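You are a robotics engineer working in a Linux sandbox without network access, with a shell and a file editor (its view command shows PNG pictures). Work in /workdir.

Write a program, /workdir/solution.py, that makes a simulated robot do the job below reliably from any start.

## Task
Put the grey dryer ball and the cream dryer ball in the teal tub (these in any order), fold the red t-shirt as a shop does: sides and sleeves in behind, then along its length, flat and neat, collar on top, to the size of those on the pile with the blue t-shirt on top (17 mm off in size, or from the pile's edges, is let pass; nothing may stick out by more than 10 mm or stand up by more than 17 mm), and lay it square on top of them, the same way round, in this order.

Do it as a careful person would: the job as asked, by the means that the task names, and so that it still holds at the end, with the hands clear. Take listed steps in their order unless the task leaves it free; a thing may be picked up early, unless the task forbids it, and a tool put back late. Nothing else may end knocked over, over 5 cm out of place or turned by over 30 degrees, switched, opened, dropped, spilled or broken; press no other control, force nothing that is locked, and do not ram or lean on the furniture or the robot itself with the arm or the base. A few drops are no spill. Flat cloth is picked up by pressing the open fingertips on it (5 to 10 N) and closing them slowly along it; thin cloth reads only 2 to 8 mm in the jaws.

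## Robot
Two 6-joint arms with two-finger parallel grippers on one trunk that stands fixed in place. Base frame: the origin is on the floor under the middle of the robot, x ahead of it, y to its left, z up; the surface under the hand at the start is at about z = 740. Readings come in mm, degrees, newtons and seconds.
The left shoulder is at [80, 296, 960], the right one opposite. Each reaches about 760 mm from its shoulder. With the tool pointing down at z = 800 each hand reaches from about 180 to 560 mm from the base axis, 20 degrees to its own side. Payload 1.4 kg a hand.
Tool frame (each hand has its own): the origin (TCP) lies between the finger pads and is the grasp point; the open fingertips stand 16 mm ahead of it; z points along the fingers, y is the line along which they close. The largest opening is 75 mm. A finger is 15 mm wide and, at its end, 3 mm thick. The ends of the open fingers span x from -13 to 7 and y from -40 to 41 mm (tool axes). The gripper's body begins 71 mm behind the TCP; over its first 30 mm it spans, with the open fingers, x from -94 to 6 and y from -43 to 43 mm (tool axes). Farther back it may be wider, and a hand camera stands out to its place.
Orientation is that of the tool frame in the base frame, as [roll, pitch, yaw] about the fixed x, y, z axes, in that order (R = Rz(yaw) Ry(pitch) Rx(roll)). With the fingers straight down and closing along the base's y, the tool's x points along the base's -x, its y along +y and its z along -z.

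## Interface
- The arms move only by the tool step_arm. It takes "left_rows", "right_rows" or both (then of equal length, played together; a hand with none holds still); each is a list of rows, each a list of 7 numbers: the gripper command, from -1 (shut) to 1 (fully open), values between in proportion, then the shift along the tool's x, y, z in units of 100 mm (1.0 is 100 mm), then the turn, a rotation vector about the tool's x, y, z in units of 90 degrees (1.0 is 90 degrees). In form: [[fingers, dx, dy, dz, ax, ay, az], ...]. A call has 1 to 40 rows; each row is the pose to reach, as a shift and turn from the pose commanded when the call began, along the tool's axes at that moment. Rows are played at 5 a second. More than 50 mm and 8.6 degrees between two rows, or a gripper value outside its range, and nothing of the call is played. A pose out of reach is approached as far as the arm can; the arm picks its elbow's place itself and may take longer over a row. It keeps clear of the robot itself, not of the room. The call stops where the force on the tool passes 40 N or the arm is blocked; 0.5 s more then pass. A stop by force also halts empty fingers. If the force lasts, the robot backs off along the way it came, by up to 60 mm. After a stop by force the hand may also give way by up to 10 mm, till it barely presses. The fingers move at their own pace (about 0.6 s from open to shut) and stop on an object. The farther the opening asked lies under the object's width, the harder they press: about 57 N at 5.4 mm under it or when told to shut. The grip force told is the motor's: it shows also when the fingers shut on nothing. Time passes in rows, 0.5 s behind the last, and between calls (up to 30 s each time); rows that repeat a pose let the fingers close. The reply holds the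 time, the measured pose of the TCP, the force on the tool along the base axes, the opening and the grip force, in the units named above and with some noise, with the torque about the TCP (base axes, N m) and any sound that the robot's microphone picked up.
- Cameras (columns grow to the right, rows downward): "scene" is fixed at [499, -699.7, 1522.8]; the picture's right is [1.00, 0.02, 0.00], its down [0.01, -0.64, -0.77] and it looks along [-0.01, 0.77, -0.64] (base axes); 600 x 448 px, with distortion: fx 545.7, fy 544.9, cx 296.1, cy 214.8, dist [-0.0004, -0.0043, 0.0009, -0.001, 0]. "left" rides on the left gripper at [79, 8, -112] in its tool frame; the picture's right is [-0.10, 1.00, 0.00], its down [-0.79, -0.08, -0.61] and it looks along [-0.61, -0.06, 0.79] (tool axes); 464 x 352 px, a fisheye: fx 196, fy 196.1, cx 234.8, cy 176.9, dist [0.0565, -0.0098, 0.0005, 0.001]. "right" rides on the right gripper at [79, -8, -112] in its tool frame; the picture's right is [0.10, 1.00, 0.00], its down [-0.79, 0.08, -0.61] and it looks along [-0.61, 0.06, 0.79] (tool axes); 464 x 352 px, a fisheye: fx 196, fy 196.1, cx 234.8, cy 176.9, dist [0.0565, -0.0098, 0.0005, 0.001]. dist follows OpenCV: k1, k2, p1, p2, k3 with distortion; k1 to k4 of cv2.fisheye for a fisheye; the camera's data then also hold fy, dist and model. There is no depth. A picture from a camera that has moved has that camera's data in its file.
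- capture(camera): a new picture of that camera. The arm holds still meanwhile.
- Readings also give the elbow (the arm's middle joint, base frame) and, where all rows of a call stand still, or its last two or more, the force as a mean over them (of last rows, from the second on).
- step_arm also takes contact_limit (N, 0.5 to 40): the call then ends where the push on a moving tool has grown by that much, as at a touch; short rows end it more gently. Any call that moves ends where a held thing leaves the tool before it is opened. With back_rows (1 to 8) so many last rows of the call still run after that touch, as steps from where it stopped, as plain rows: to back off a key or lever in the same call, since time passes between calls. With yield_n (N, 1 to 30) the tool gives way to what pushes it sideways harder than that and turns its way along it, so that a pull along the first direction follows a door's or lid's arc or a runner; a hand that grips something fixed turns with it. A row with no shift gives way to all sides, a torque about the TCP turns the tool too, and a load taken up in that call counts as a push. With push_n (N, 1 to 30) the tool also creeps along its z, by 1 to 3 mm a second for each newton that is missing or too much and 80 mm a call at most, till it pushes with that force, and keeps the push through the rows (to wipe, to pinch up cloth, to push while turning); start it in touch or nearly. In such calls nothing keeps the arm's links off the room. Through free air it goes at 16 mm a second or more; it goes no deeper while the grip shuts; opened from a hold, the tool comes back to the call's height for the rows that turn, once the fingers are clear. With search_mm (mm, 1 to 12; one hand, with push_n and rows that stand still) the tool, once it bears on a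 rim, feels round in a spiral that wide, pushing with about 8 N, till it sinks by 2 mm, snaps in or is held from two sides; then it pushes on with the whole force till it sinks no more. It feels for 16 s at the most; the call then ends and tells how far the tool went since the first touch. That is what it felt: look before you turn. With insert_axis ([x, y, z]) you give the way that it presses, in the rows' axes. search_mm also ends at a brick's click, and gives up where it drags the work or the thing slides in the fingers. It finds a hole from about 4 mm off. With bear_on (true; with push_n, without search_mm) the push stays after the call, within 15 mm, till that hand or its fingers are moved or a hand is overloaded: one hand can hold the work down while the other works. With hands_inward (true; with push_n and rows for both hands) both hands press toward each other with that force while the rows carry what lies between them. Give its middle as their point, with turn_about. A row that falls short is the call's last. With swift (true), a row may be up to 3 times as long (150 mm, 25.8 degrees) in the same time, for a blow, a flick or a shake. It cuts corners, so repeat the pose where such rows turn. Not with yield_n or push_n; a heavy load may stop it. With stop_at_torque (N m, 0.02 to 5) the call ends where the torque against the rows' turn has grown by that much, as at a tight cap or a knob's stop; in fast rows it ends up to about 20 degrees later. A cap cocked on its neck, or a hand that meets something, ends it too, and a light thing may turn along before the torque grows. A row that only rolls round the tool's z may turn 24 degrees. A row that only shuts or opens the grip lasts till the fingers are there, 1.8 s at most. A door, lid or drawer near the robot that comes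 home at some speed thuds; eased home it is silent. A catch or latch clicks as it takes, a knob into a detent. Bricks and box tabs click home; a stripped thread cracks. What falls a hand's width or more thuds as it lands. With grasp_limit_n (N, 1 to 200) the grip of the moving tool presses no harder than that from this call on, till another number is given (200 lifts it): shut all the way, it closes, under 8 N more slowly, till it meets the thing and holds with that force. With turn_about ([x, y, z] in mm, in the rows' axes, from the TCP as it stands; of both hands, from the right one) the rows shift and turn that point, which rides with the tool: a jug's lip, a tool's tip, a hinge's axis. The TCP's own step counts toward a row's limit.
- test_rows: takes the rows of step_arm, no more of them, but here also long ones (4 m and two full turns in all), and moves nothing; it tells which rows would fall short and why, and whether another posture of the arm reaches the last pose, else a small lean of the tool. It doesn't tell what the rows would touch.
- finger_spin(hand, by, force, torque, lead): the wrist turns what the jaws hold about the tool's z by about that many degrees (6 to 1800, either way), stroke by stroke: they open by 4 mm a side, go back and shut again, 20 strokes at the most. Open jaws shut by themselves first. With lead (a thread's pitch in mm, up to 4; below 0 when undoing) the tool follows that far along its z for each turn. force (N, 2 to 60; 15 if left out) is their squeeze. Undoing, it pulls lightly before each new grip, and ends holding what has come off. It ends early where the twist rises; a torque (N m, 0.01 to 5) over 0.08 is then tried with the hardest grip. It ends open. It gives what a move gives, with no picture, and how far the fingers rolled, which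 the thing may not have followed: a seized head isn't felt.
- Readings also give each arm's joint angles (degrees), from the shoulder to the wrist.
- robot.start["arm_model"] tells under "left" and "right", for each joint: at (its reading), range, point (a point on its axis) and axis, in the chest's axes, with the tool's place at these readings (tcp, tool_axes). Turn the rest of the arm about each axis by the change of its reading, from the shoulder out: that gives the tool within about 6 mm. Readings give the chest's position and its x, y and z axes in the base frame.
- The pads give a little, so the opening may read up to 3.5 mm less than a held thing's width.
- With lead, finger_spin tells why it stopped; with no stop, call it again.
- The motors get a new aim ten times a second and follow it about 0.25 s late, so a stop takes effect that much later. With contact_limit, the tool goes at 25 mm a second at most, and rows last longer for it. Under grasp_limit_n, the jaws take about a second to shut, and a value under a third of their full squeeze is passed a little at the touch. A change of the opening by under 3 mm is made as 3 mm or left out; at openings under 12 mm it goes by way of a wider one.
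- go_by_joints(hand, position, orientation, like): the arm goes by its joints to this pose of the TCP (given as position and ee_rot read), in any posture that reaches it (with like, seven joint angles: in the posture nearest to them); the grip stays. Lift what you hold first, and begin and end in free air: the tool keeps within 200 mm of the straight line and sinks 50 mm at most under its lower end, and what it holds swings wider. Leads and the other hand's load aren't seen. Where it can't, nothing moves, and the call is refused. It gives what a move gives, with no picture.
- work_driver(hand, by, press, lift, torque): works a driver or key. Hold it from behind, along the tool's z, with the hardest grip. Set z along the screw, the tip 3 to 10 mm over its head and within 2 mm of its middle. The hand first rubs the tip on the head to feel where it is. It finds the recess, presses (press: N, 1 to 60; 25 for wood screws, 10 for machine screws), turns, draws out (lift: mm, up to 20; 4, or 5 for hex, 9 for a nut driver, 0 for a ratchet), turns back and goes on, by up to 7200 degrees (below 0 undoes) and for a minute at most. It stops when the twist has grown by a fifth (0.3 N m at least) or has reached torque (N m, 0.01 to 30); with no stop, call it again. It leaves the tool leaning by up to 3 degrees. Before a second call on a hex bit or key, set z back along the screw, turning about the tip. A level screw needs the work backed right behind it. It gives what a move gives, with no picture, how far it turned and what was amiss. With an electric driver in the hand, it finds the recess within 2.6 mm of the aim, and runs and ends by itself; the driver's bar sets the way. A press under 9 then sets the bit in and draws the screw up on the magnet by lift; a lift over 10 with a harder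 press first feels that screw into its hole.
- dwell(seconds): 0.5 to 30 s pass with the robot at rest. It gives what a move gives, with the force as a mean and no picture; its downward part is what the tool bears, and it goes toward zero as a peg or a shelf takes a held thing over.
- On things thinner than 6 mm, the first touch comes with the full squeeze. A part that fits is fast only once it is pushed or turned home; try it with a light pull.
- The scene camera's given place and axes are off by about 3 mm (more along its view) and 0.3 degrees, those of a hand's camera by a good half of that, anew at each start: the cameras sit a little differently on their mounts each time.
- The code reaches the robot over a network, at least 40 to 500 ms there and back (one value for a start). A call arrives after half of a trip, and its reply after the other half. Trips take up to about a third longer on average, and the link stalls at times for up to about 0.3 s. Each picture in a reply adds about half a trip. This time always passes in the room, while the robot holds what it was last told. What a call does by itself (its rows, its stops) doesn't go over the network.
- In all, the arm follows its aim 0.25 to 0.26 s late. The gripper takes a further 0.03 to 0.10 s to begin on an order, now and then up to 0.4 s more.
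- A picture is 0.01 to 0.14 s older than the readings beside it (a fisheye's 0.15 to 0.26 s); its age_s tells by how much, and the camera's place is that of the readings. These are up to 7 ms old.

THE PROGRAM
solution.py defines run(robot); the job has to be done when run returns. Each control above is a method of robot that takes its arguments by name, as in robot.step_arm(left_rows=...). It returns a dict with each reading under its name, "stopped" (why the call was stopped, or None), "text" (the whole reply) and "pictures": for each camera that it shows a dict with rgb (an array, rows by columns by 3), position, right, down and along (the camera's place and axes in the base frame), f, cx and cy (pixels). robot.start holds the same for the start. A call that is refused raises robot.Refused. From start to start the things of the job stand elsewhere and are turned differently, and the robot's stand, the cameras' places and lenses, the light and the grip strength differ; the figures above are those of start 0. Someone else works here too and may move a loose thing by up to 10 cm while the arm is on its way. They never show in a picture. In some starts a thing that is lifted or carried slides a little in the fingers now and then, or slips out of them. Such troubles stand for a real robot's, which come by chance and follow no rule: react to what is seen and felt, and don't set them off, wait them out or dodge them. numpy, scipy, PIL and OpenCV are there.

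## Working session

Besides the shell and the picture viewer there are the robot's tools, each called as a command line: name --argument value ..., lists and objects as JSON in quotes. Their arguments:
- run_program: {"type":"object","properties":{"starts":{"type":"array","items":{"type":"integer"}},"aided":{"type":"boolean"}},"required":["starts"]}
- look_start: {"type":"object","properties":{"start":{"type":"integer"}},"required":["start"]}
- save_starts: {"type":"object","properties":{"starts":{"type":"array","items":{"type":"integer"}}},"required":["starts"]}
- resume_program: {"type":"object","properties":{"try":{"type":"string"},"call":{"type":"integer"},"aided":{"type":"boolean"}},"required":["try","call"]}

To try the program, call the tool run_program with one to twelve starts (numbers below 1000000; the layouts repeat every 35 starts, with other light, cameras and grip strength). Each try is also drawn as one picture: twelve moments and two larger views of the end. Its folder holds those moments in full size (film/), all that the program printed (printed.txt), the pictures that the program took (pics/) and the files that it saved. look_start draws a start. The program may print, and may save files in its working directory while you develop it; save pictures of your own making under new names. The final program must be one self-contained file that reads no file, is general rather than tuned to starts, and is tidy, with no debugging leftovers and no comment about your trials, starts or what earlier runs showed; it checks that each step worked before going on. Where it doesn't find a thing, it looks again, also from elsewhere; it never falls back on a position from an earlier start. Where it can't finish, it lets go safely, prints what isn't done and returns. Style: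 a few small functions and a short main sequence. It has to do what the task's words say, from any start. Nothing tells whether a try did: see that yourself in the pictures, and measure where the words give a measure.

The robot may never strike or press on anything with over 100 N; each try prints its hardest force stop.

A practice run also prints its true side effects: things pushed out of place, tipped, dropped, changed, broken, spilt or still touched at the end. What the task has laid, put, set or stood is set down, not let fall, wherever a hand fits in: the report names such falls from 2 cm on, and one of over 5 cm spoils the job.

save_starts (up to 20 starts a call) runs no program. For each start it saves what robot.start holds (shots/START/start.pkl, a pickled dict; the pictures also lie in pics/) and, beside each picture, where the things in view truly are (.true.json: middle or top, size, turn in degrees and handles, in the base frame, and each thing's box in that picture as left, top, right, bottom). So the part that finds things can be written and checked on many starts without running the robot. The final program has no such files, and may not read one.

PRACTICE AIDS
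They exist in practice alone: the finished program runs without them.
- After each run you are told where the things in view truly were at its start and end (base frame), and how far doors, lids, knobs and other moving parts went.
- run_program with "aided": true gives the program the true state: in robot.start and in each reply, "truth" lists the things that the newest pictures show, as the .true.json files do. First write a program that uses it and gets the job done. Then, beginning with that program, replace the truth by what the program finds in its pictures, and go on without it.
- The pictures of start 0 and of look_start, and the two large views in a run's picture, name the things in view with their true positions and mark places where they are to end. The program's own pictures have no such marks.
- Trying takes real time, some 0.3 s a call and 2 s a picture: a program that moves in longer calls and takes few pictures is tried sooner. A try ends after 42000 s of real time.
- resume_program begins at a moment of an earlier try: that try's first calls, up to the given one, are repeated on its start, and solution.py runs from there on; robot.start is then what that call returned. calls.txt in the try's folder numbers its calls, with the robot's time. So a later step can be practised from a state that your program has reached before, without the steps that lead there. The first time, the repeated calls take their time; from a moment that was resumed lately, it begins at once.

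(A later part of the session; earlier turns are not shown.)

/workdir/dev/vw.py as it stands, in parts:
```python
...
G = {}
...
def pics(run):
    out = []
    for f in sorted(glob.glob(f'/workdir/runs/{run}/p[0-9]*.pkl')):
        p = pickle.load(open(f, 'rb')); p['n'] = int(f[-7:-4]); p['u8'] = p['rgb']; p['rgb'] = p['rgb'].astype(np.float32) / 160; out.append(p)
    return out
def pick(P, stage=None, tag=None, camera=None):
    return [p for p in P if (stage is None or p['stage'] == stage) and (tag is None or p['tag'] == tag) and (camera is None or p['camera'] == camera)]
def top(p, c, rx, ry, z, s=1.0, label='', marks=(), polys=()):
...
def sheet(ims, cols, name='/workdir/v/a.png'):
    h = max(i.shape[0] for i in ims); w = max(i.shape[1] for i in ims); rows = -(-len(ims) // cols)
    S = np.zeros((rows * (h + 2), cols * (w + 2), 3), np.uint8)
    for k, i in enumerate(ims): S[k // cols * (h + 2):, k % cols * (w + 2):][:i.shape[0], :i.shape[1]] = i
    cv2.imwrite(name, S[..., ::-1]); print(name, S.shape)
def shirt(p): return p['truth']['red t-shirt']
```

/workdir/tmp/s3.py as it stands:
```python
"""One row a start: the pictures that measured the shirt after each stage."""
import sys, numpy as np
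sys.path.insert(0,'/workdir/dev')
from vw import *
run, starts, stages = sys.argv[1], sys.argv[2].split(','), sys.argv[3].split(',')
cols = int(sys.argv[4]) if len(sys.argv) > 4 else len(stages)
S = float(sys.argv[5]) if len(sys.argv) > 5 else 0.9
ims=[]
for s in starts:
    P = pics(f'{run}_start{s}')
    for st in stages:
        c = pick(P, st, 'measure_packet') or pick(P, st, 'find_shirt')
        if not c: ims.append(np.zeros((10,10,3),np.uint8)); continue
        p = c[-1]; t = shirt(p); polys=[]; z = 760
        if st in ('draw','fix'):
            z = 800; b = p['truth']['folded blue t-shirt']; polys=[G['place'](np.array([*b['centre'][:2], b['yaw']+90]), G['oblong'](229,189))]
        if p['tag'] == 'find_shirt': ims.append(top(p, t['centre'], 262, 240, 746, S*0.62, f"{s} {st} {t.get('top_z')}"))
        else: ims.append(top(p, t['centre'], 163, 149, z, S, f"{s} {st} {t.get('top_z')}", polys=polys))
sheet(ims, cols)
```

View /workdir/runs/013_start105/film.png

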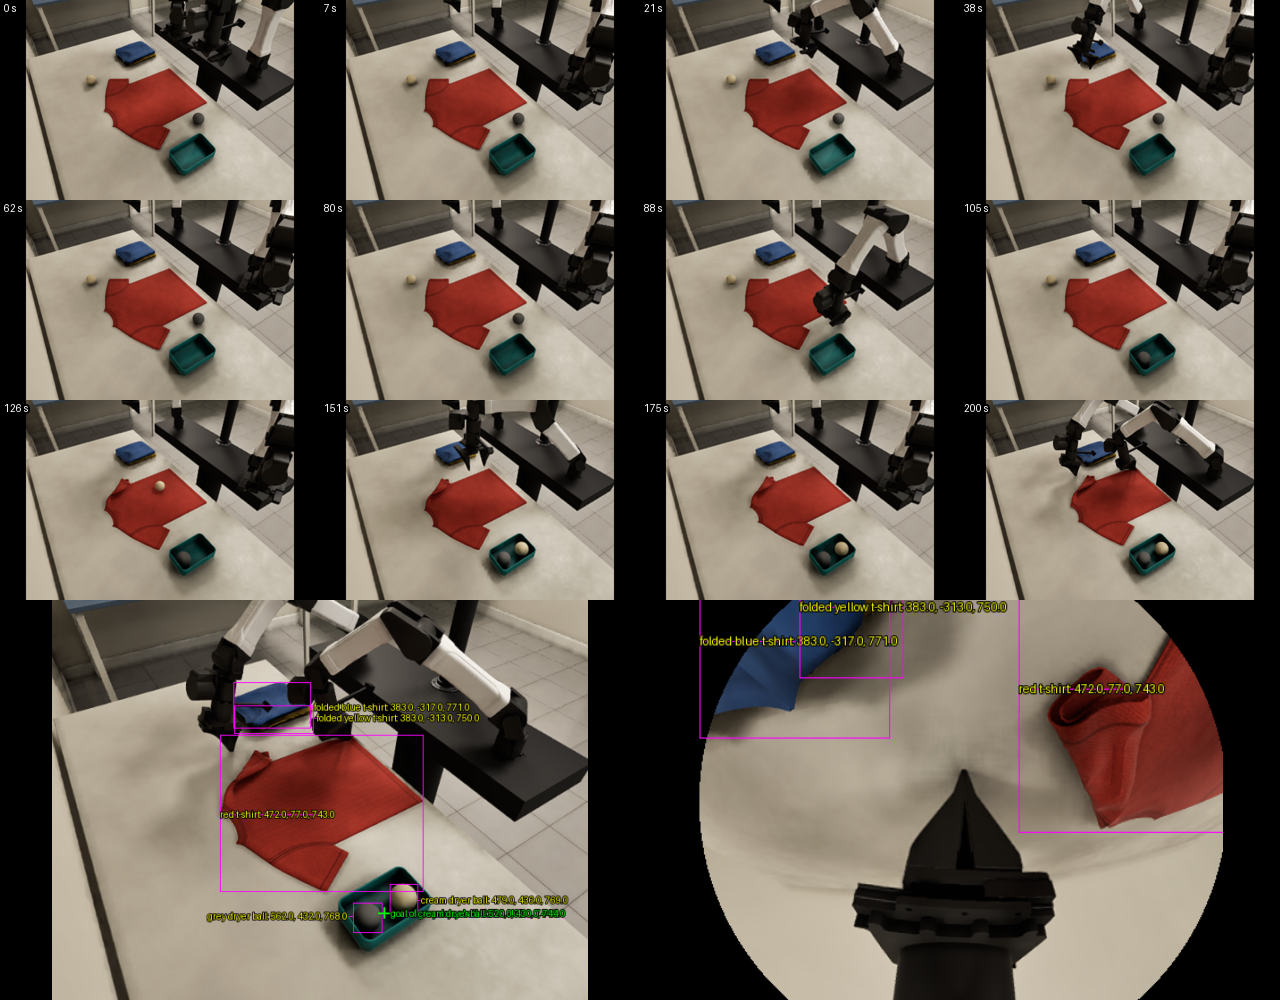

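```bash
cd /workdir; for s in 125 134; do echo "#### $s"; grep -n "== turn" -A200 runs/013_start$s/log.txt | cut -c1-420 | grep -v "travel/play"; done
```

```text
#### 125
190:== turn [293.8|1408]
194-[314.4|1611] slide/play l at [476.4 148.6 788.8] err [-0.4  0.5 -4.2] rot [-0.2  0.6  0.3] F [ 0.4  1.3 -2.9] w 74.5
195-[314.4|1611] slide/play r at [ 406.5 -112.1  793.4] err [-1.4  1.6  0.4] rot [0.6 0.5 0.4] F [-2.3  0.4 -2.3] w 74.9
198-  pic 46 right find_shirt turn
199-  cloth [ 347.2 -153.8   58.6] 932
200-TRUTH turn {'centre': [464.0, 39.0, 747.0], 'corners': [[420.0, -198.0, 750.0], [642.0, 152.0, 750.0], [494.0, 247.0, 750.0], [266.0, -104.0, 751.0]], 'top_z': 765.0, 'own_corners': [[371.0, -158.0, 750.0], [322.0, -128.0, 753.0], [572.0, 94.0, 751.0], [470.0, 163.0, 757.0]], 'lies_open': 0.53, 'neck': [572.0, 205.0, 742.0]}
203-[337.0|1797] slide/play r at [542.7 -80.9 786.4] err [-2.4 -1.9 -6.6] rot [-0.8  0.7 -0.1] F [-0.5  0.6 -1.6] w 74.9
204-[337.0|1797] slide/play l at [355.9 117.7 792.7] err [ 0.4  3.6 -0.3] rot [ 0.4 -0.   0.3] F [ 1.4  0.9 -2.9] w 74.5
208-[356.3|1994] slide/play r at [578.8  30.4 783.9] err [-4.2 -1.6 -9.1] rot [-0.2  1.   0.3] F [ 2.5  0.8 -3.8] w 74.9
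209-[356.3|1994] slide/play l at [321.7 -28.5 790.4] err [ 1.7  3.5 -2.6] rot [0.5 0.2 0.3] F [ 0.6  1.  -2.9] w 74.5
212-  pic 47 right find_shirt turn
213-  cloth [673.1  -6.3 174.9] 776
214-TRUTH turn {'centre': [436.0, 13.0, 747.0], 'corners': [[647.0, -98.0, 751.0], [664.0, 71.0, 748.0], [256.0, 119.0, 750.0], [242.0, -57.0, 751.0]], 'top_z': 764.0, 'own_corners': [[642.0, 6.0, 752.0], [644.0, -36.0, 753.0], [339.0, 84.0, 750.0], [326.0, -39.0, 756.0]], 'lies_open': 0.51, 'neck': [241.0, 32.0, 742.0]}
218-[381.4|2099] slide/play l at [558.9  20.1 785.2] err [-0.5  4.5 -7.8] rot [0.7 0.6 0.4] F [ 0.1  1.1 -1.9] w 74.5
219-[381.4|2099] slide/play r at [284.2  13.7 791.6] err [-0.2 -1.9 -1.4] rot [-0.6 -0.7  0.5] F [-0.4  0.3 -2.9] w 74.9
222-  pic 48 left find_shirt turn
223-  cloth [667.7 -11.8 177.8] 994
224-TRUTH turn {'centre': [429.0, 4.0, 747.0], 'corners': [[651.0, -92.0, 751.0], [653.0, 79.0, 748.0], [242.0, 99.0, 750.0], [236.0, -76.0, 751.0]], 'top_z': 765.0, 'own_corners': [[636.0, 12.0, 752.0], [642.0, -31.0, 753.0], [327.0, 68.0, 750.0], [320.0, -55.0, 756.0]], 'lies_open': 0.51, 'neck': [231.0, 12.0, 742.0]}
225-== length [389.1|2115]
226-  slant left 20 48.0
227-  slant right 20 44.0
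230-  pic 49 left pinch length
231-  local left [-3.4 -1.1  0. ] 164 tilt [0. 0. 0.] True
232-  pic 50 right pinch length
233-  local right [-0.9  8.   0. ] 154 tilt [0. 0. 0.] True
234-[402.0|2159] pinch/play l at [244.6  81.  746.9] err [2.  1.7 5.9] rot [ 0.2 -0.3  0.5] F [-0.9  3.5 16.6] w 30.1
235-[402.0|2159] pinch/play r at [239.5 -65.7 748.6] err [ 0.2 -2.1  7.6] rot [ 0.1 -0.  -0.3] F [-1.7 -2.9 16.2] w 29.7
236-[403.8|2197] pinch/play l at [264.8  69.5 747.5] err [ 6.9 -4.5  6.5] rot [-0.9 -1.4  0.1] F [-4.6  2.4 10.8] w 2.4
237-[403.8|2197] pinch/play r at [262.6 -52.2 748.6] err [9.3 7.5 7.6] rot [ 1.5 -2.2  0.1] F [-4.2 -1.5 10.3] w 2.4
238-  held {'left': array([409.5, -71.2]), 'right': array([411.2,  71.6])}
239-[409.5|2338] fold_over/play l at [655.5  63.5 783.9] err [-0.4 -1.5  1.6] rot [-0.  -0.2 -0.3] F [-9.3  3.2  1.2] w 2.4
240-[409.5|2338] fold_over/play r at [653.  -86.6 784.3] err [-2.8  1.4  2. ] rot [-0.3  0.2  0.5] F [-10.7  -2.9   1.1] w 2.4
241-[411.3|2387] fold_over/play l at [655.2  67.6 840.2] err [-0.7  2.6 -2.1] rot [ 0.2  0.1 -0.1] F [10.2 -3.3 -1.8] w 45.5
242-[411.3|2387] fold_over/play r at [655.8 -87.9 841.6] err [-0.   0.1 -0.8] rot [ 0.2 -0.1 -0.2] F [ 6.6  1.  -1.6] w 46.2
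245-  pic 51 right measure_packet length
246-  packet [467.7  -1.5  -1.9] [210.  187.6] tips [ -1.6 219.1 -95.5  95.4]
247-TRUTH length {'centre': [569.0, -5.0, 754.0], 'corners': [[671.0, -98.0, 771.0], [667.0, 80.0, 744.0], [475.0, 93.0, 756.0], [467.0, -95.0, 746.0]], 'top_z': 778.0, 'own_corners': [[651.0, 14.0, 749.0], [657.0, -35.0, 750.0], [605.0, 40.0, 758.0], [564.0, 6.0, 745.0]], 'lies_open': 0.27, 'neck': [681.0, -14.0, 742.0]}
248-== behind [420.0|2407]
250-  pic 52 right locate behind
251-  shape blue [ 290.2 -399.     2.1] 594
252-TRUE pile {'name': 'folded blue t-shirt', 'centre': [284.0, -393.0, 771.0], 'size': [189.0, 229.0, 21.0], 'yaw': -90.0, 'tilt': 0, 'foot_top_z': [761.0, 782.0]}
254-[434.6|2595] slide/play r at [ 539.1 -385.6  788. ] err [-2.5  4.3 -5. ] rot [ 1.   0.7 -0.1] F [-7.6  1.9 -3. ] w 74.9
256-  pic 53 right measure_packet behind
257-  packet [ 439.3 -390.2    2.3] [209.8 191.8] tips [ -1.4 219.4 -98.   97.7]
258-TRUTH behind {'centre': [536.0, -379.0, 753.0], 'corners': [[441.0, -476.0, 746.0], [645.0, -463.0, 772.0], [627.0, -286.0, 743.0], [435.0, -289.0, 756.0]], 'top_z': 778.0, 'own_corners': [[617.0, -354.0, 749.0], [627.0, -402.0, 750.0], [569.0, -332.0, 758.0], [533.0, -369.0, 745.0]], 'lies_open': 0.27, 'neck': [648.0, -379.0, 742.0]}
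259-  OFF [2.8 3.4] 0.2673171100469478
260-== draw [439.1|2608]
262-  pic 54 right pinch draw
263-  local right [-0.7  2.5  0. ] 266 tilt [0. 0. 0.] True
264-[444.7|2640] pinch/play r at [ 448.  -389.2  741.8] err [-2.5 -2.   0.8] rot [-0.3  0.5 -0. ] F [-2.4 -0.3  9.6] w 36.0
265-[446.5|2704] pinch/play r at [ 470.2 -388.2  744.1] err [4.2 0.3 3.1] rot [ 0.1 -1.  -0.1] F [-5.6  1.7  6.4] w 3.5
266-  held {'right': array([27.4, -1.9])}
267-[450.3|2833] draw_onto/play r at [ 191.6 -403.6  805. ] err [-0.2  0.9  1. ] rot [ 0.4  0.1 -0. ] F [0.7 0.  1.5] w 3.5
268-[451.9|2890] draw_onto/play r at [ 215.9 -403.4  866.8] err [ 0.3  0.3 -0.3] rot [-0.1  0.1  0.1] F [-0.7  0.2 -1.1] w 28.3
270-  pic 55 right measure_packet draw
271-  packet [ 171.3 -404.5    3.1] [206.3 188.7] tips [ -1.1 214.2 -98.3  97.1]
272-TRUTH draw {'centre': [266.0, -391.0, 794.0], 'corners': [[172.0, -484.0, 787.0], [373.0, -480.0, 806.0], [355.0, -294.0, 794.0], [162.0, -309.0, 797.0]], 'top_z': 814.0, 'own_corners': [[348.0, -362.0, 790.0], [364.0, -414.0, 791.0], [301.0, -343.0, 800.0], [262.0, -381.0, 786.0]], 'lies_open': 0.27, 'neck': [377.0, -392.0, 784.0]}
273-  OFF [-4.5 -1.1] 0.9887751282213699
274-== end [454.0|2954]
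276-  pic 56 right run end
278-  pic 57 scene report end
279-TRUTH end {'centre': [266.0, -391.0, 794.0], 'corners': [[172.0, -484.0, 787.0], [373.0, -480.0, 806.0], [355.0, -294.0, 794.0], [162.0, -309.0, 797.0]], 'top_z': 814.0, 'own_corners': [[348.0, -362.0, 790.0], [364.0, -414.0, 791.0], [301.0, -343.0, 800.0], [262.0, -381.0, 786.0]], 'lies_open': 0.27, 'neck': [377.0, -392.0, 784.0]}
#### 134
187:== turn [299.8|1434]
190-[313.0|1618] slide/play r at [ 483.7 -191.7  788.2] err [-4.  -1.2 -4.8] rot [-0.1  0.6  0. ] F [ 0.8 -0.7 -2.8] w 74.8
191-[313.0|1618] slide/play l at [395.6  66.6 789.7] err [-5.1  0.7 -3.3] rot [-0.2  0.7 -0.2] F [ 1.8 -0.1 -2. ] w 74.9
194-  pic 45 left find_shirt turn
195-  cloth [327.8  95.8 -53.1] 882
196-TRUTH turn {'centre': [462.0, -84.0, 747.0], 'corners': [[505.0, -286.0, 750.0], [645.0, -195.0, 750.0], [397.0, 149.0, 753.0], [256.0, 46.0, 752.0]], 'top_z': 762.0, 'own_corners': [[308.0, 79.0, 755.0], [348.0, 107.0, 756.0], [470.0, -196.0, 755.0], [578.0, -130.0, 762.0]], 'lies_open': 0.52, 'neck': [581.0, -243.0, 742.0]}
199-[335.7|1825] slide/play l at [539.   42.7 786.6] err [-3.6  4.7 -6.4] rot [0.8 0.5 0.4] F [-1.9 -0.5 -2.4] w 74.9
200-[335.7|1825] slide/play r at [ 358.1 -164.8  789.6] err [-1.8 -3.1 -3.4] rot [-0.3  0.2 -0.2] F [ 0.  -0.4 -2.4] w 74.8
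204-[356.6|2064] slide/play l at [582.  -57.6 787.2] err [-1.   2.7 -5.8] rot [0.3 0.5 0.1] F [ 1.7 -0.1 -2.3] w 74.9
205-[356.6|2064] slide/play r at [319.1   3.4 792.3] err [-0.9 -0.3 -0.7] rot [-0.7  0.1 -0.2] F [ 2.5  1.5 -2.3] w 74.8
208-  pic 46 left find_shirt turn
209-  cloth [ 658.4  -16.4 -172.4] 868
210-TRUTH turn {'centre': [440.0, -39.0, 746.0], 'corners': [[259.0, -143.0, 749.0], [674.0, -90.0, 753.0], [638.0, 83.0, 752.0], [244.0, 17.0, 744.0]], 'top_z': 763.0, 'own_corners': [[646.0, 21.0, 754.0], [655.0, -29.0, 755.0], [341.0, 13.0, 754.0], [344.0, -116.0, 760.0]], 'lies_open': 0.5, 'neck': [248.0, -64.0, 742.0]}
214-[380.2|2152] slide/play r at [579.8 -82.3 788.2] err [-3.1 -2.7 -4.8] rot [ 0.6  1.3 -0.5] F [-0.1 -0.9 -2.8] w 74.8
215-[380.2|2152] slide/play l at [307.1 -76.  790.8] err [-0.8  3.5 -2.2] rot [ 0.1  0.3 -0. ] F [-0.8 -0.5 -2.7] w 74.9
218-  pic 47 right find_shirt turn
219-  cloth [682.1 -14.  183.4] 788
220-TRUTH turn {'centre': [441.0, -31.0, 746.0], 'corners': [[250.0, -117.0, 746.0], [673.0, -93.0, 753.0], [643.0, 81.0, 751.0], [255.0, 47.0, 749.0]], 'top_z': 763.0, 'own_corners': [[649.0, 18.0, 754.0], [656.0, -32.0, 755.0], [347.0, 29.0, 754.0], [339.0, -95.0, 763.0]], 'lies_open': 0.49, 'neck': [246.0, -40.0, 742.0]}
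221-== length [388.2|2171]
222-  slant left 20 46.0
223-  slant right 20 44.0
227-  pic 48 left pinch length
228-  local left [ 0.5 -5.4  0. ] 156 tilt [0. 0. 0.] True
229-  pic 49 right pinch length
230-  local right [-4.2 10.4  0. ] 152 tilt [0. 0. 0.] True
231-[410.8|2234] pinch/play l at [253.4  31.  747.9] err [-0.4 -0.1  6.9] rot [-0.  -0.   0.5] F [-1.3  2.8 15.8] w 29.6
232-[410.8|2234] pinch/play r at [ 255.8 -106.   750.6] err [-2.5 -1.   9.6] rot [ 0.2  0.3 -0.5] F [-2.1 -2.9 17.7] w 30.2
233-[412.6|2283] pinch/play l at [273.8  19.8 748.3] err [ 6.5 -5.4  7.3] rot [-1.1 -1.2  0.2] F [-3.   2.7  9.3] w 1.6
234-[412.6|2283] pinch/play r at [272.6 -95.5 750.8] err [3.7 3.2 9.8] rot [ 1.  -0.3 -0.5] F [-3.2 -3.8 14. ] w 2.6
235-  held {'left': array([411.9, -69.4]), 'right': array([414. ,  70.2])}
236-[418.4|2439] fold_over/play l at [665.3  58.6 788.6] err [-2.5 -1.1  5.1] rot [ 0.1 -0.3 -0.3] F [-10.3   4.6   1.6] w 1.4
237-[418.4|2439] fold_over/play r at [673.  -86.6 781.8] err [ 0.   3.3 -1.7] rot [-0.1  0.2  0.4] F [-9.4 -2.7  1.3] w 2.3
238-[420.2|2479] fold_over/play l at [665.4  62.9 836.2] err [-2.4  3.3 -7.2] rot [0.1 0.7 0.1] F [ 1.4 -0.9 -1.9] w 45.8
239-[420.2|2479] fold_over/play r at [673.3 -89.4 841.4] err [ 0.3  0.5 -2.1] rot [-0.2  0.7  0.1] F [10.3  3.3 -0.7] w 45.8
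242-  pic 50 right measure_packet length
243-  packet [477.1 -38.9  11.7] [205.8 191.6] tips [ -2.1 217.5 -98.2 109.2]
244-TRUTH length {'centre': [569.0, -19.0, 755.0], 'corners': [[495.0, -123.0, 765.0], [687.0, -89.0, 752.0], [652.0, 87.0, 751.0], [464.0, 51.0, 756.0]], 'top_z': 785.0, 'own_corners': [[660.0, 26.0, 750.0], [669.0, -26.0, 750.0], [570.0, 6.0, 745.0], [512.0, 48.0, 762.0]], 'lies_open': 0.28, 'neck': [682.0, -12.0, 744.0]}
245-== behind [429.2|2500]
247-  pic 51 right locate behind
248-  shape blue [ 288.2 -533.9    0.4] 662
249-TRUE pile {'name': 'folded blue t-shirt', 'centre': [287.0, -531.0, 771.0], 'size': [189.0, 229.0, 21.0], 'yaw': -90.0, 'tilt': 0, 'foot_top_z': [761.0, 782.0]}
251-[445.9|2727] slide/play r at [ 536.2 -528.5  785.3] err [-3.5  3.5 -7.7] rot [ 1.   1.  -0.2] F [-7.1  3.3 -2.5] w 74.8
253-  pic 52 right measure_packet behind
254-  packet [ 430.8 -532.2    0.7] [207.1 195.7] tips [  -2.3  218.  -100.9  110.9]
255-TRUTH behind {'centre': [528.0, -522.0, 754.0], 'corners': [[435.0, -609.0, 764.0], [632.0, -613.0, 752.0], [630.0, -433.0, 750.0], [438.0, -433.0, 755.0]], 'top_z': 781.0, 'own_corners': [[626.0, -495.0, 750.0], [625.0, -548.0, 750.0], [535.0, -498.0, 746.0], [484.0, -445.0, 759.0]], 'lies_open': 0.27, 'neck': [641.0, -536.0, 745.0]}
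256-  OFF [-3.9  0.6] 0.23459514121442604
257-== draw [450.4|2745]
259-  pic 53 right pinch draw
260-  local right [-2.  -1.9  0. ] 208 tilt [0. 0. 0.] True
261-[455.8|2778] pinch/play r at [ 438.  -534.6  744.6] err [-2.8 -0.5  3.6] rot [-0.2  0.5  0.2] F [-3.1  3.9  8.6] w 35.9
262-[457.6|2838] pinch/play r at [ 457.8 -532.8  746.4] err [1.8 1.5 5.4] rot [ 0.7 -0.5 -0.1] F [-1.6 -1.2  8.3] w 5.1
263-  held {'right': array([27.2, -0.5])}
264-[461.3|2970] draw_onto/play r at [ 189.3 -534.   804.2] err [-0.4  1.1  0.2] rot [ 0.3 -0.2  0.3] F [ 2.6 -1.2  1.3] w 4.5
265-[462.9|3017] draw_onto/play r at [ 213.3 -532.9  865.1] err [-0.3  2.  -2. ] rot [-0.1  0.6  0. ] F [-0.5  0.3 -2.5] w 28.5
267-  pic 54 right measure_packet draw
268-  packet [ 171.3 -528.    -6.4] [206.3 199.8] tips [  -3.1  216.6 -101.9  113.7]
269-TRUTH draw {'centre': [269.0, -533.0, 794.0], 'corners': [[356.0, -648.0, 791.0], [384.0, -456.0, 787.0], [188.0, -440.0, 794.0], [168.0, -603.0, 808.0]], 'top_z': 822.0, 'own_corners': [[375.0, -512.0, 791.0], [366.0, -567.0, 792.0], [284.0, -511.0, 787.0], [235.0, -450.0, 798.0]], 'lies_open': 0.28, 'neck': [377.0, -561.0, 792.0]}
270-  OFF [-2.3  6.7] -6.79644712129736
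271-== end [464.8|3022]
273-  pic 55 right run end
275-  pic 56 scene report end
276-TRUTH end {'centre': [269.0, -533.0, 794.0], 'corners': [[356.0, -648.0, 791.0], [384.0, -456.0, 787.0], [188.0, -440.0, 794.0], [168.0, -603.0, 808.0]], 'top_z': 822.0, 'own_corners': [[375.0, -512.0, 791.0], [366.0, -567.0, 792.0], [284.0, -511.0, 787.0], [235.0, -450.0, 798.0]], 'lies_open': 0.28, 'neck': [377.0, -561.0, 792.0]}
```

```bash
cd /workdir; cat > tmp/a2.py <<'E'
import sys, numpy as np
sys.path.insert(0,'/workdir/dev')
from vw import *
ims=[]
for s in (125,134):
    P = pics(f'013_start{s}')
    p=pick(P,'turn','find_shirt')[-1]; t=shirt(p); ims.append(top(p,t['centre'],250,150,746,0.9,f"{s} turn"))
    for st in ('length','behind','draw'):
        p=pick(P,st,'measure_packet')[-1]; t=shirt(p)
        polys=[]
        if st=='draw':
            b = p['truth']['folded blue t-shirt']; polys=[G['place'](np.array([*b['centre'][:2], b['yaw']+90]), G['oblong'](229,189))]
        ims.append(top(p,t['centre'],150,125,800 if st=='draw' else 758,1.5,f"{s} {st} {t['top_z']}",polys=polys))
sheet(ims,4)
E
python tmp/a2.py
```

```text
/workdir/v/a.png (904, 1508, 3)
```

View /workdir/v/a.png

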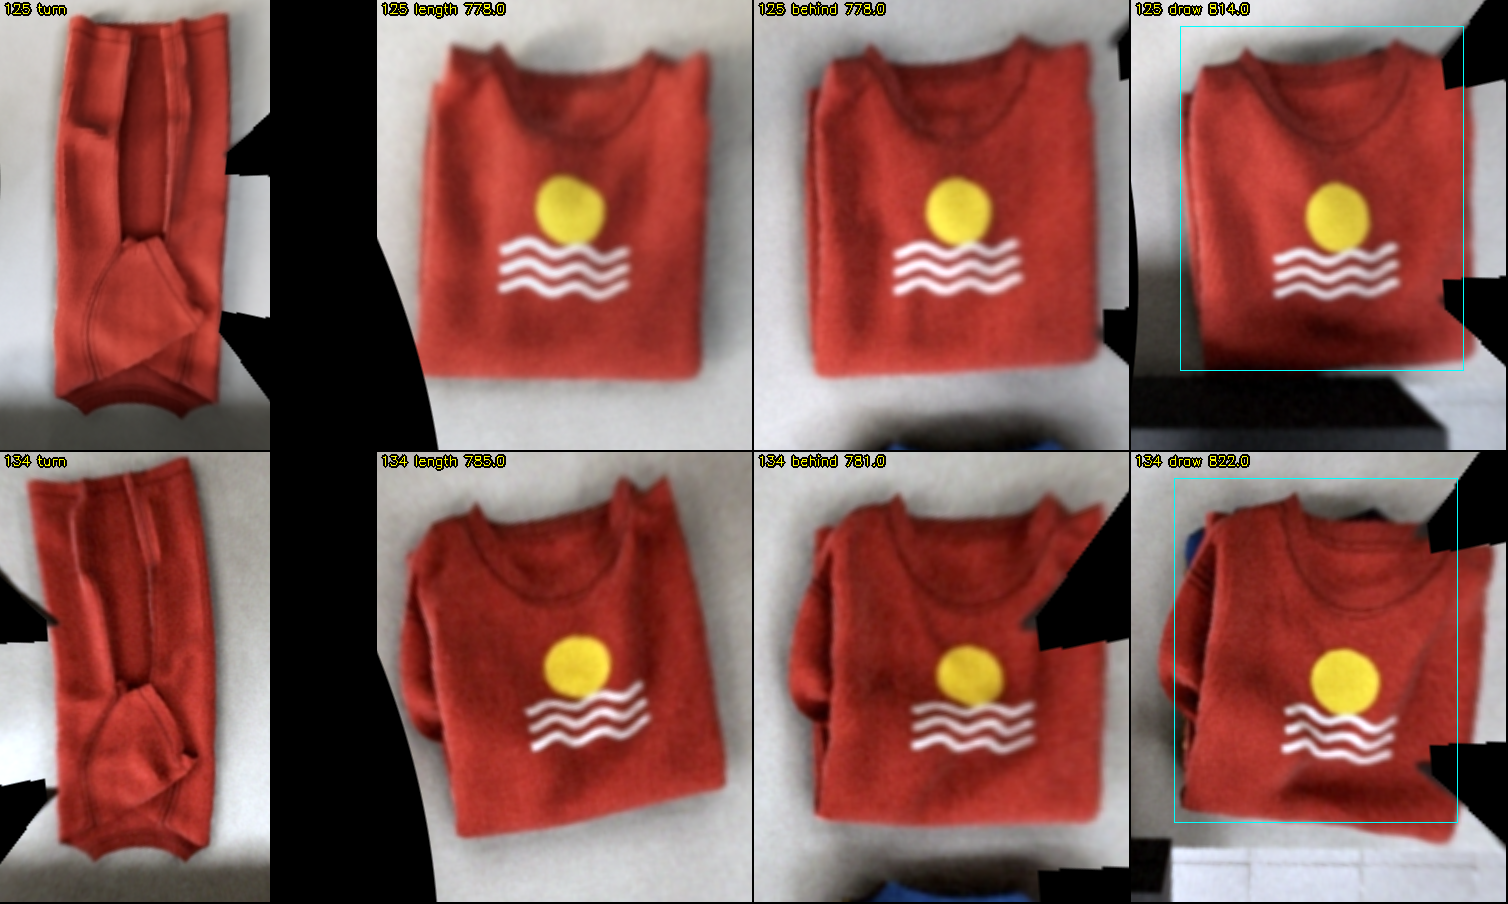

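```bash
cd /workdir; sed -n '/^def run/,$p' src_011/x*.py | head -70; sed -n '/^BASE/,/^V = /p' src_011/x*.py; grep -h "slant" runs/013_start*/log.txt | sort | uniq -c | cut -c1-80 | grep -v "V {" ; cat tmp/s1.py
```

```text
def run(robot):
    V.update(VARIANTS.get(ident(robot), {})); log("V", V)
    rig = Rig(robot)
    try:
        stage("calibrate")
        rig.park()
        frame = calibrate(rig, find_flat_shirt(rig.look("scene")))
        log("FIX", {h: a.fix.round(3).tolist() for h, a in rig.arm.items()})
        stage("pile")
        pile = locate(rig, "pile", "blue", PILE, PILE_TOP - 8, "right"); log("TRUE pile", STATE["truth"].get("folded blue t-shirt"))
        stage("balls")
        try:
            tub = stow_balls(rig, pile)
        except Trouble as e:
            log("TROUBLE", e); tub = np.array([*STATE["truth"]["teal tub"]["centre"][:2], 0])
        stage("flat")
        frame, _ = find_cloth(rig, outline(), frame, TABLE + 3)
        side = 1 if frame[1] < 0 else -1
        goal = np.array([max(228, frame[0] - 48), -side * np.clip(abs(frame[1]), 34, max(88, abs(frame[1]) - 10)), 0])
        if np.linalg.norm((goal - frame)[:2]) > 9:
            pull_to(rig, frame, goal, False)
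            frame, _ = find_cloth(rig, outline(), goal, TABLE + 3)
        stage("side 1")
        fold_side(rig, frame, side, [])
        frame, edge = find_cloth(rig, outline(side), frame, TABLE + 4, HAND[side])
        stage("slide")
        goal = np.array([goal[0], side * 34, 0])
        pull_to(rig, frame, goal, True)
        frame, edge = find_cloth(rig, outline(side), goal, TABLE + 4, HAND[side])
        stage("side 2")
        fold_side(rig, frame, -side, [side])
        frame, edge = find_cloth(rig, outline(1, -1), frame, TABLE + 6)
        goal = np.array([goal[0], np.clip(frame[1], pile[1] + 290, tub[1] - 245), 0])
        if np.linalg.norm((goal - frame)[:2]) > 15:
            stage("centre")
            pull_to(rig, frame, goal, True)
            frame, edge = find_cloth(rig, outline(1, -1), goal, TABLE + 6)
        stage("length")
        packet = fold_length(rig, frame, tub, pile)
        rig.park("left")
        packet, edge = find_cloth(rig, PACKET, packet, TABLE + 10, "right"); report(rig)
        stage("turn")
        packet = turn_round(rig, packet, pile)
        packet, edge = find_cloth(rig, PACKET, packet, TABLE + 10, "right")
        stage("behind")
        packet = bring_behind(rig, packet, pile)
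        packet, edge = find_cloth(rig, PACKET, packet, TABLE + 10, "right", 0)
        stage("draw")
        spy(rig, place(pile, [60, 0]))
        packet = draw_onto(rig, packet, pile)
        packet, edge = find_cloth(rig, PACKET, packet, PILE_TOP + 10, "right")
        stage("end"); rig.park(); report(rig)
    except Trouble as e:
        log("TROUBLE", e); print("TROUBLE", e, STATE["tag"])


BASE = dict(swing=55, line=210, rise=0.93, land=24, end_yaw=112, open=46, sweep=20, spread=3, back=-10,
            far_line=92, near_line=86, side_rise=0.9, side_land=8, side_open=24, near_ahead=1,
            slide_step=26, drag=0.35, pull_force=4.5, turn_force=7, turn_x=380, over=1.03, stage_force=6, stage_u=105,
            draw_opening=36, lift=95, draw_land=22)
VARIANTS = {
    7: {}, 22: dict(side_land=20, land=34, turn_force=9), 6: dict(side_open=40, lift=115), 27: dict(side_rise=0.8, turn_force=5.5, draw_opening=28),
    34: dict(side_land=20, side_open=40, lift=82), 17: dict(side_rise=0.8, side_land=20, land=34, draw_land=32),
    0: dict(sweep=10, stage_force=4.5), 1: dict(side_land=20, turn_force=9, stage_force=8, draw_opening=28),
    29: dict(side_open=40, rise=0.86, lift=115, draw_land=32), 14: dict(side_rise=0.8, spread=7, slide_step=40), 20: dict(side_land=20, land=34, sweep=10, lift=82), 33: dict(side_rise=0.8, side_open=40, rise=0.86, stage_u=130),
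}
V = dict(BASE)

def ident(robot):
    t = {t["name"]: t for t in robot.start["truth"]}
BASE = dict(swing=58, opening=30, rows=14, line=222, rise=0.97, land=14, end_yaw=112, end_lean=32, open=46, sweep=20,
            turn_force=3.5, stage_u=80, draw_opening=36, lift=78, draw_lean=-32, draw_step=28, pinch_lean=12)
VARIANTS = {
    7: {}, 22: dict(rows=24, lift=64), 6: dict(end_yaw=90, draw_opening=50), 27: dict(sweep=0, open=56, lift=95, pinch_lean=0),
    34: dict(rise=0.88, turn_force=5.5, pinch_lean=0), 17: dict(rise=1.05, stage_u=112, draw_opening=26),
    0: dict(end_yaw=135, end_lean=30, swing=46), 1: dict(opening=38, pinch_lean=0, lift=64, draw_opening=50),
    29: dict(spread=5, turn_force=2.5), 14: dict(land=24, draw_step=45, pinch_lean=0), 20: dict(rows=24, rise=1.03, end_yaw=125), 33: dict(land=6, sweep=28, side_step=36),
}
V = dict(BASE)
BASE = dict(swing=55, line=210, rise=0.93, land=24, end_yaw=112, open=46, sweep=20, spread=3, back=-10,
            far_line=92, near_line=86, side_rise=0.9, side_land=8, side_open=24, near_ahead=1,
            slide_step=26, drag=0.35, pull_force=4.5, turn_force=7, turn_x=380, over=1.03, stage_force=6, stage_u=105,
            draw_opening=36, lift=95, draw_land=22)
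VARIANTS = {
    7: {}, 22: dict(side_land=20, land=34, turn_force=9), 6: dict(side_open=40, lift=115), 27: dict(side_rise=0.8, turn_force=5.5, draw_opening=28),
    34: dict(side_land=20, side_open=40, lift=82), 17: dict(side_rise=0.8, side_land=20, land=34, draw_land=32),
    0: dict(sweep=10, stage_force=4.5), 1: dict(side_land=20, turn_force=9, stage_force=8, draw_opening=28),
    29: dict(side_open=40, rise=0.86, lift=115, draw_land=32), 14: dict(side_rise=0.8, spread=7, slide_step=40), 20: dict(side_land=20, land=34, sweep=10, lift=82), 33: dict(side_rise=0.8, side_open=40, rise=0.86, stage_u=130),
}
V = dict(BASE)
      1   slant left 20 44.0
      1   slant left 20 46.0
      1   slant left 20 48.0
      1   slant left 28 38.0
      1   slant left 44 28.0
      2   slant left 44 42.0
      1   slant left 48 40.0
      1   slant left 52 42.0
      1   slant left 56 28.0
      1   slant left 60 36.0
      2   slant right 20 44.0
      1   slant right 20 46.0
      1   slant right 48 42.0
      1   slant right 56 42.0
      1   slant right 60 30.0
      1   slant right 60 32.0
      1   slant right 60 38.0
      1   slant right 60 40.0
      2   slant right 60 42.0
import sys, glob, numpy as np, os
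sys.path.insert(0,'/workdir/dev')
from vw import *
run = sys.argv[1]; starts = sys.argv[2].split(','); 
ims=[]
for s in starts:
    P = pics(f'{run}_start{s}')
    for st in sys.argv[3].split(','):
        c = pick(P, st, 'measure_packet')
        if not c: ims.append(np.zeros((10,10,3),np.uint8)); continue
        p = c[-1]; t = shirt(p)
        z = 800 if st in ('draw','fix') else 760
        polys=[]
        if st in ('draw','fix'):
            b = p['truth']['folded blue t-shirt']; polys=[G['place'](np.array([*b['centre'][:2], b['yaw']+90]), G['oblong'](229,189))]
        ims.append(top(p, t['centre'], 150, 140, z, 1.1, f"{s} {st} top {t.get('top_z')}", polys=polys))
sheet(ims, int(sys.argv[4]) if len(sys.argv)>4 else len(sys.argv[3].split(',')))
```

```bash
cd /workdir; python tmp/s3.py 011 35,36,41,42,49,52,55,57,62,64,68,69 length,draw 8 0.62; cat dev/fake2.py
```

```text
/workdir/v/a.png (612, 1488, 3)
"""Kinematic dry run with the perception replaced by the expected values."""
import sys, os, numpy as np
sys.path.insert(0, '/workdir'); sys.path.insert(0, '/workdir/dev')
import tools
from fake import Fake, Ro
CALLS = []
class F2(Fake):
    def reply(s):
        r = super().reply()
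        fr = sys._getframe()
        while fr and fr.f_code.co_name != 'play': fr = fr.f_back
        if fr and fr.f_back.f_code.co_name == 'pinch':
            for h, path in fr.f_locals['paths'].items():
                arm = fr.f_locals['self'].arm[h]; tip, R = s.G['chain'](h, arm.motors(*path[-1][:2]))[:2]
                r[h + '_position'] = (tip - R @ s.G['TIP']).tolist(); r[h + '_ee_rot'] = Ro.from_matrix(R).as_euler('xyz', degrees=True).tolist()
        for h in s.p:
            if s.w[h] < 1: r[h + '_width'] = 48 if s.G['STATE']['tag'] == 'balls' else 3
        return r
    def step_arm(s, **k):
        n = len(s.trace); before = (dict(s.p), dict(s.R), dict(s.w)); r = super().step_arm(**k)
        CALLS.append((s.k, s.G['STATE']['tag'], [before[:2]] + [t[1:] for t in s.trace[n:]], min(before[2]['left'], s.w['left']), min(before[2]['right'], s.w['right'])))
        s.tags += [s.G['STATE']['tag']] * (len(s.trace) - n); s.ws += [dict(s.w)] * (len(s.trace) - n)
        return r
def box(P, X=156, Z0=798, Z1=855):
    dx = P[..., 0] - X; dz = np.maximum(P[..., 2] - Z1, Z0 - P[..., 2]); dy = abs(P[..., 1]) - 430
    d = np.stack([dx, dy, dz], -1)
    return np.linalg.norm(np.maximum(d, 0), axis=-1) + np.minimum(d.max(-1), 0)
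def check(G, f, T):
    worst = {}; where = {}
    def note(key, v):
        if int(v) < worst.get(key, 1e9): worst[key] = int(v); where[key] = (round(t, 1), {h: (p[h] + R[h] @ G['TIP']).round().tolist() for h in p})
    for (t, p, R), tag in zip(f.trace, f.tags):
        S = {}
        for h in p:
            tip = p[h] + R[h] @ G['TIP']; q = G['solve'](h, tip, R[h]); _, _, P, _ = G['chain'](h, q)
            body = p[h] + R[h] @ [-44, 0, -90]; cam = p[h] + R[h] @ [87, -9 * G['SIDE'][h], -122]
            S[h] = np.vstack([np.linspace(a, b, 12) for a, b in ((P[1], P[2]), (P[2], P[3]), (P[3], P[4]), (P[4], body), (body, tip), (body, cam))])
            B = p[h] + np.array([[x, y, z] for x in (-94, -44, 6) for y in (-50, 0, 50) for z in (-71, -100)] + [[-10, y, z] for y in (-60, 60) for z in (-30, -50)]) @ R[h].T
            S[h + 'B'] = B
            d = min(box(cam) - 19, box(B).min())
            if d < 8: note((tag, h[0], 'plate'), d)
            floor = 740
            for name, size, top in (('teal tub', (160, 100), 785), ('folded blue t-shirt', (229, 189), 782)):
                if (abs(tip[:2] - T[name]['centre'][:2]) < np.array(size) / 2 + 25).all() and tip[2] < top + 25: note((tag, h[0], 'tip ' + name[:4]), tip[2] - top)
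            for name, size, top in (('teal tub', (160, 100), 785), ('folded blue t-shirt', (229, 189), 782)):
                if name in T and (abs(cam[:2] - T[name]['centre'][:2]) < np.array(size) / 2 + 19).all(): floor = top
            if cam[2] - 19 - floor < 0: note((tag, h[0], 'camfloor'), cam[2] - 19 - floor)
        D = np.linalg.norm(S['left'][:, None] - S['right'][None], axis=2); i, j = np.unravel_index(D.argmin(), D.shape)
        names = 'upper fore wrist hand finger cam'.split()
        if D.min() < 135: note((tag, names[i // 12], names[j // 12]), D.min())
        d = np.linalg.norm(S['leftB'][:, None] - S['rightB'][None], axis=2).min()
        if d < 60: note((tag, 'bodies'), d)
    print('   ', worst)
    if 'WHERE' in os.environ:
        for key in worst:
            if os.environ['WHERE'] in key: print('      ', key, worst[key], where[key])
def main(k):
    os.makedirs('/workdir/tmp/f', exist_ok=True); os.chdir('/workdir/tmp/f'); G = {}
    exec(open('/workdir/solution.py').read(), G)
    if 'SOFT' not in os.environ: G['STIFFNESS'] = G['STIFFNESS'] * 1e3
    T = tools.truth(k); T.setdefault('folded blue t-shirt', dict(centre=[335, -480, 771], yaw=-90))
    oc = np.array(T['red t-shirt']['own_corners'])
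    f = F2(k); f.k = k; f.G = G; f.tags = []; f.ws = []
    G['keep'] = lambda *a: None; G['develop'] = lambda p: dict(rgb=np.zeros((2, 2, 3)), position=np.array([0., 0, 1000])); G['hide_gripper'] = lambda *a: None; G['sample'] = lambda p, g: np.zeros(g.shape); G['Arm'].camera = lambda s, p, fix: p
    G['find_flat_shirt'] = lambda *p: np.array([*oc[:2, :2].mean(0), 0])
    def adjust(rig, shots, frame):
        rng = np.random.default_rng(k + int(os.environ.get('SEED', 0)))
        if 'SEED' in os.environ:
            for arm in rig.arm.values():
                arm.fix[:6] = rng.normal(size=6) * [0.8, 0.5, 0.6, 2.2, 2, 2]
                home = G['solve'](arm.hand, [300, 300 * G['SIDE'][arm.hand], 940], G['attitude']())
                arm.fix[6:9] = G['chain'](arm.hand, home)[0] - arm.pose(home, arm.fix)[0] + rng.normal(size=3) * 4
                arm.settle()
        return frame
    G['adjust'] = adjust
    G['border'] = lambda *a: np.zeros((50, 4)); G['fit'] = lambda e, poly, frame, *a, **k: (np.array(frame, float), 999)
    def oblong(p, colour, *a):
        t = T['teal tub' if colour == 'teal' else 'folded blue t-shirt']; return np.array([*t['centre'][:2], t['yaw'] + 90.])
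    G['find_shape'] = oblong
    mp = G['measure_packet']; G['find_packet'] = lambda *a: True
    G['measure_packet'] = lambda rig, frame, *a: (mp(rig, frame, *a), (np.array(frame, float), (218, 188)))[1]
    balls = [np.array([*T[c + ' dryer ball']['centre'][:2], 765.5]) for c in ('grey', 'cream')]; n = [0]
    def find_ball(p, centre, reach, admit, least=0):
        return balls.pop(0) if reach > 500 else np.array(centre, float)
    G['find_ball'] = find_ball
    def inside(p, tub):
        n[0] += 1; return [G['place'](tub, [38, 0])] * (n[0] - 1)
    G['balls_in_tub'] = inside
    if os.path.exists('/workdir/dev/fake_patch.py'): exec(open('/workdir/dev/fake_patch.py').read(), dict(G=G, T=T, np=np))
    G['run'](f); print(k, 'time', round(f.t)); check(G, f, T)
    tag = ''; seen = {}
    for l in open('log.txt'):
        if l.startswith('=='): tag = l[3:].split('[')[0]
        if 'OUT' in l or 'TROUBLE' in l or l.startswith(('  swing', '  slant', '  back', '  tilt')):
            seen[tag, l[:22]] = seen.get((tag, l[:22]), 0) + 1
            if seen[tag, l[:22]] <= 1: print('   ', tag, l.strip())
for k in sys.argv[1:]: main(int(k))
import pickle; pickle.dump(CALLS, open('/workdir/tmp/calls.pkl', 'wb'))
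```

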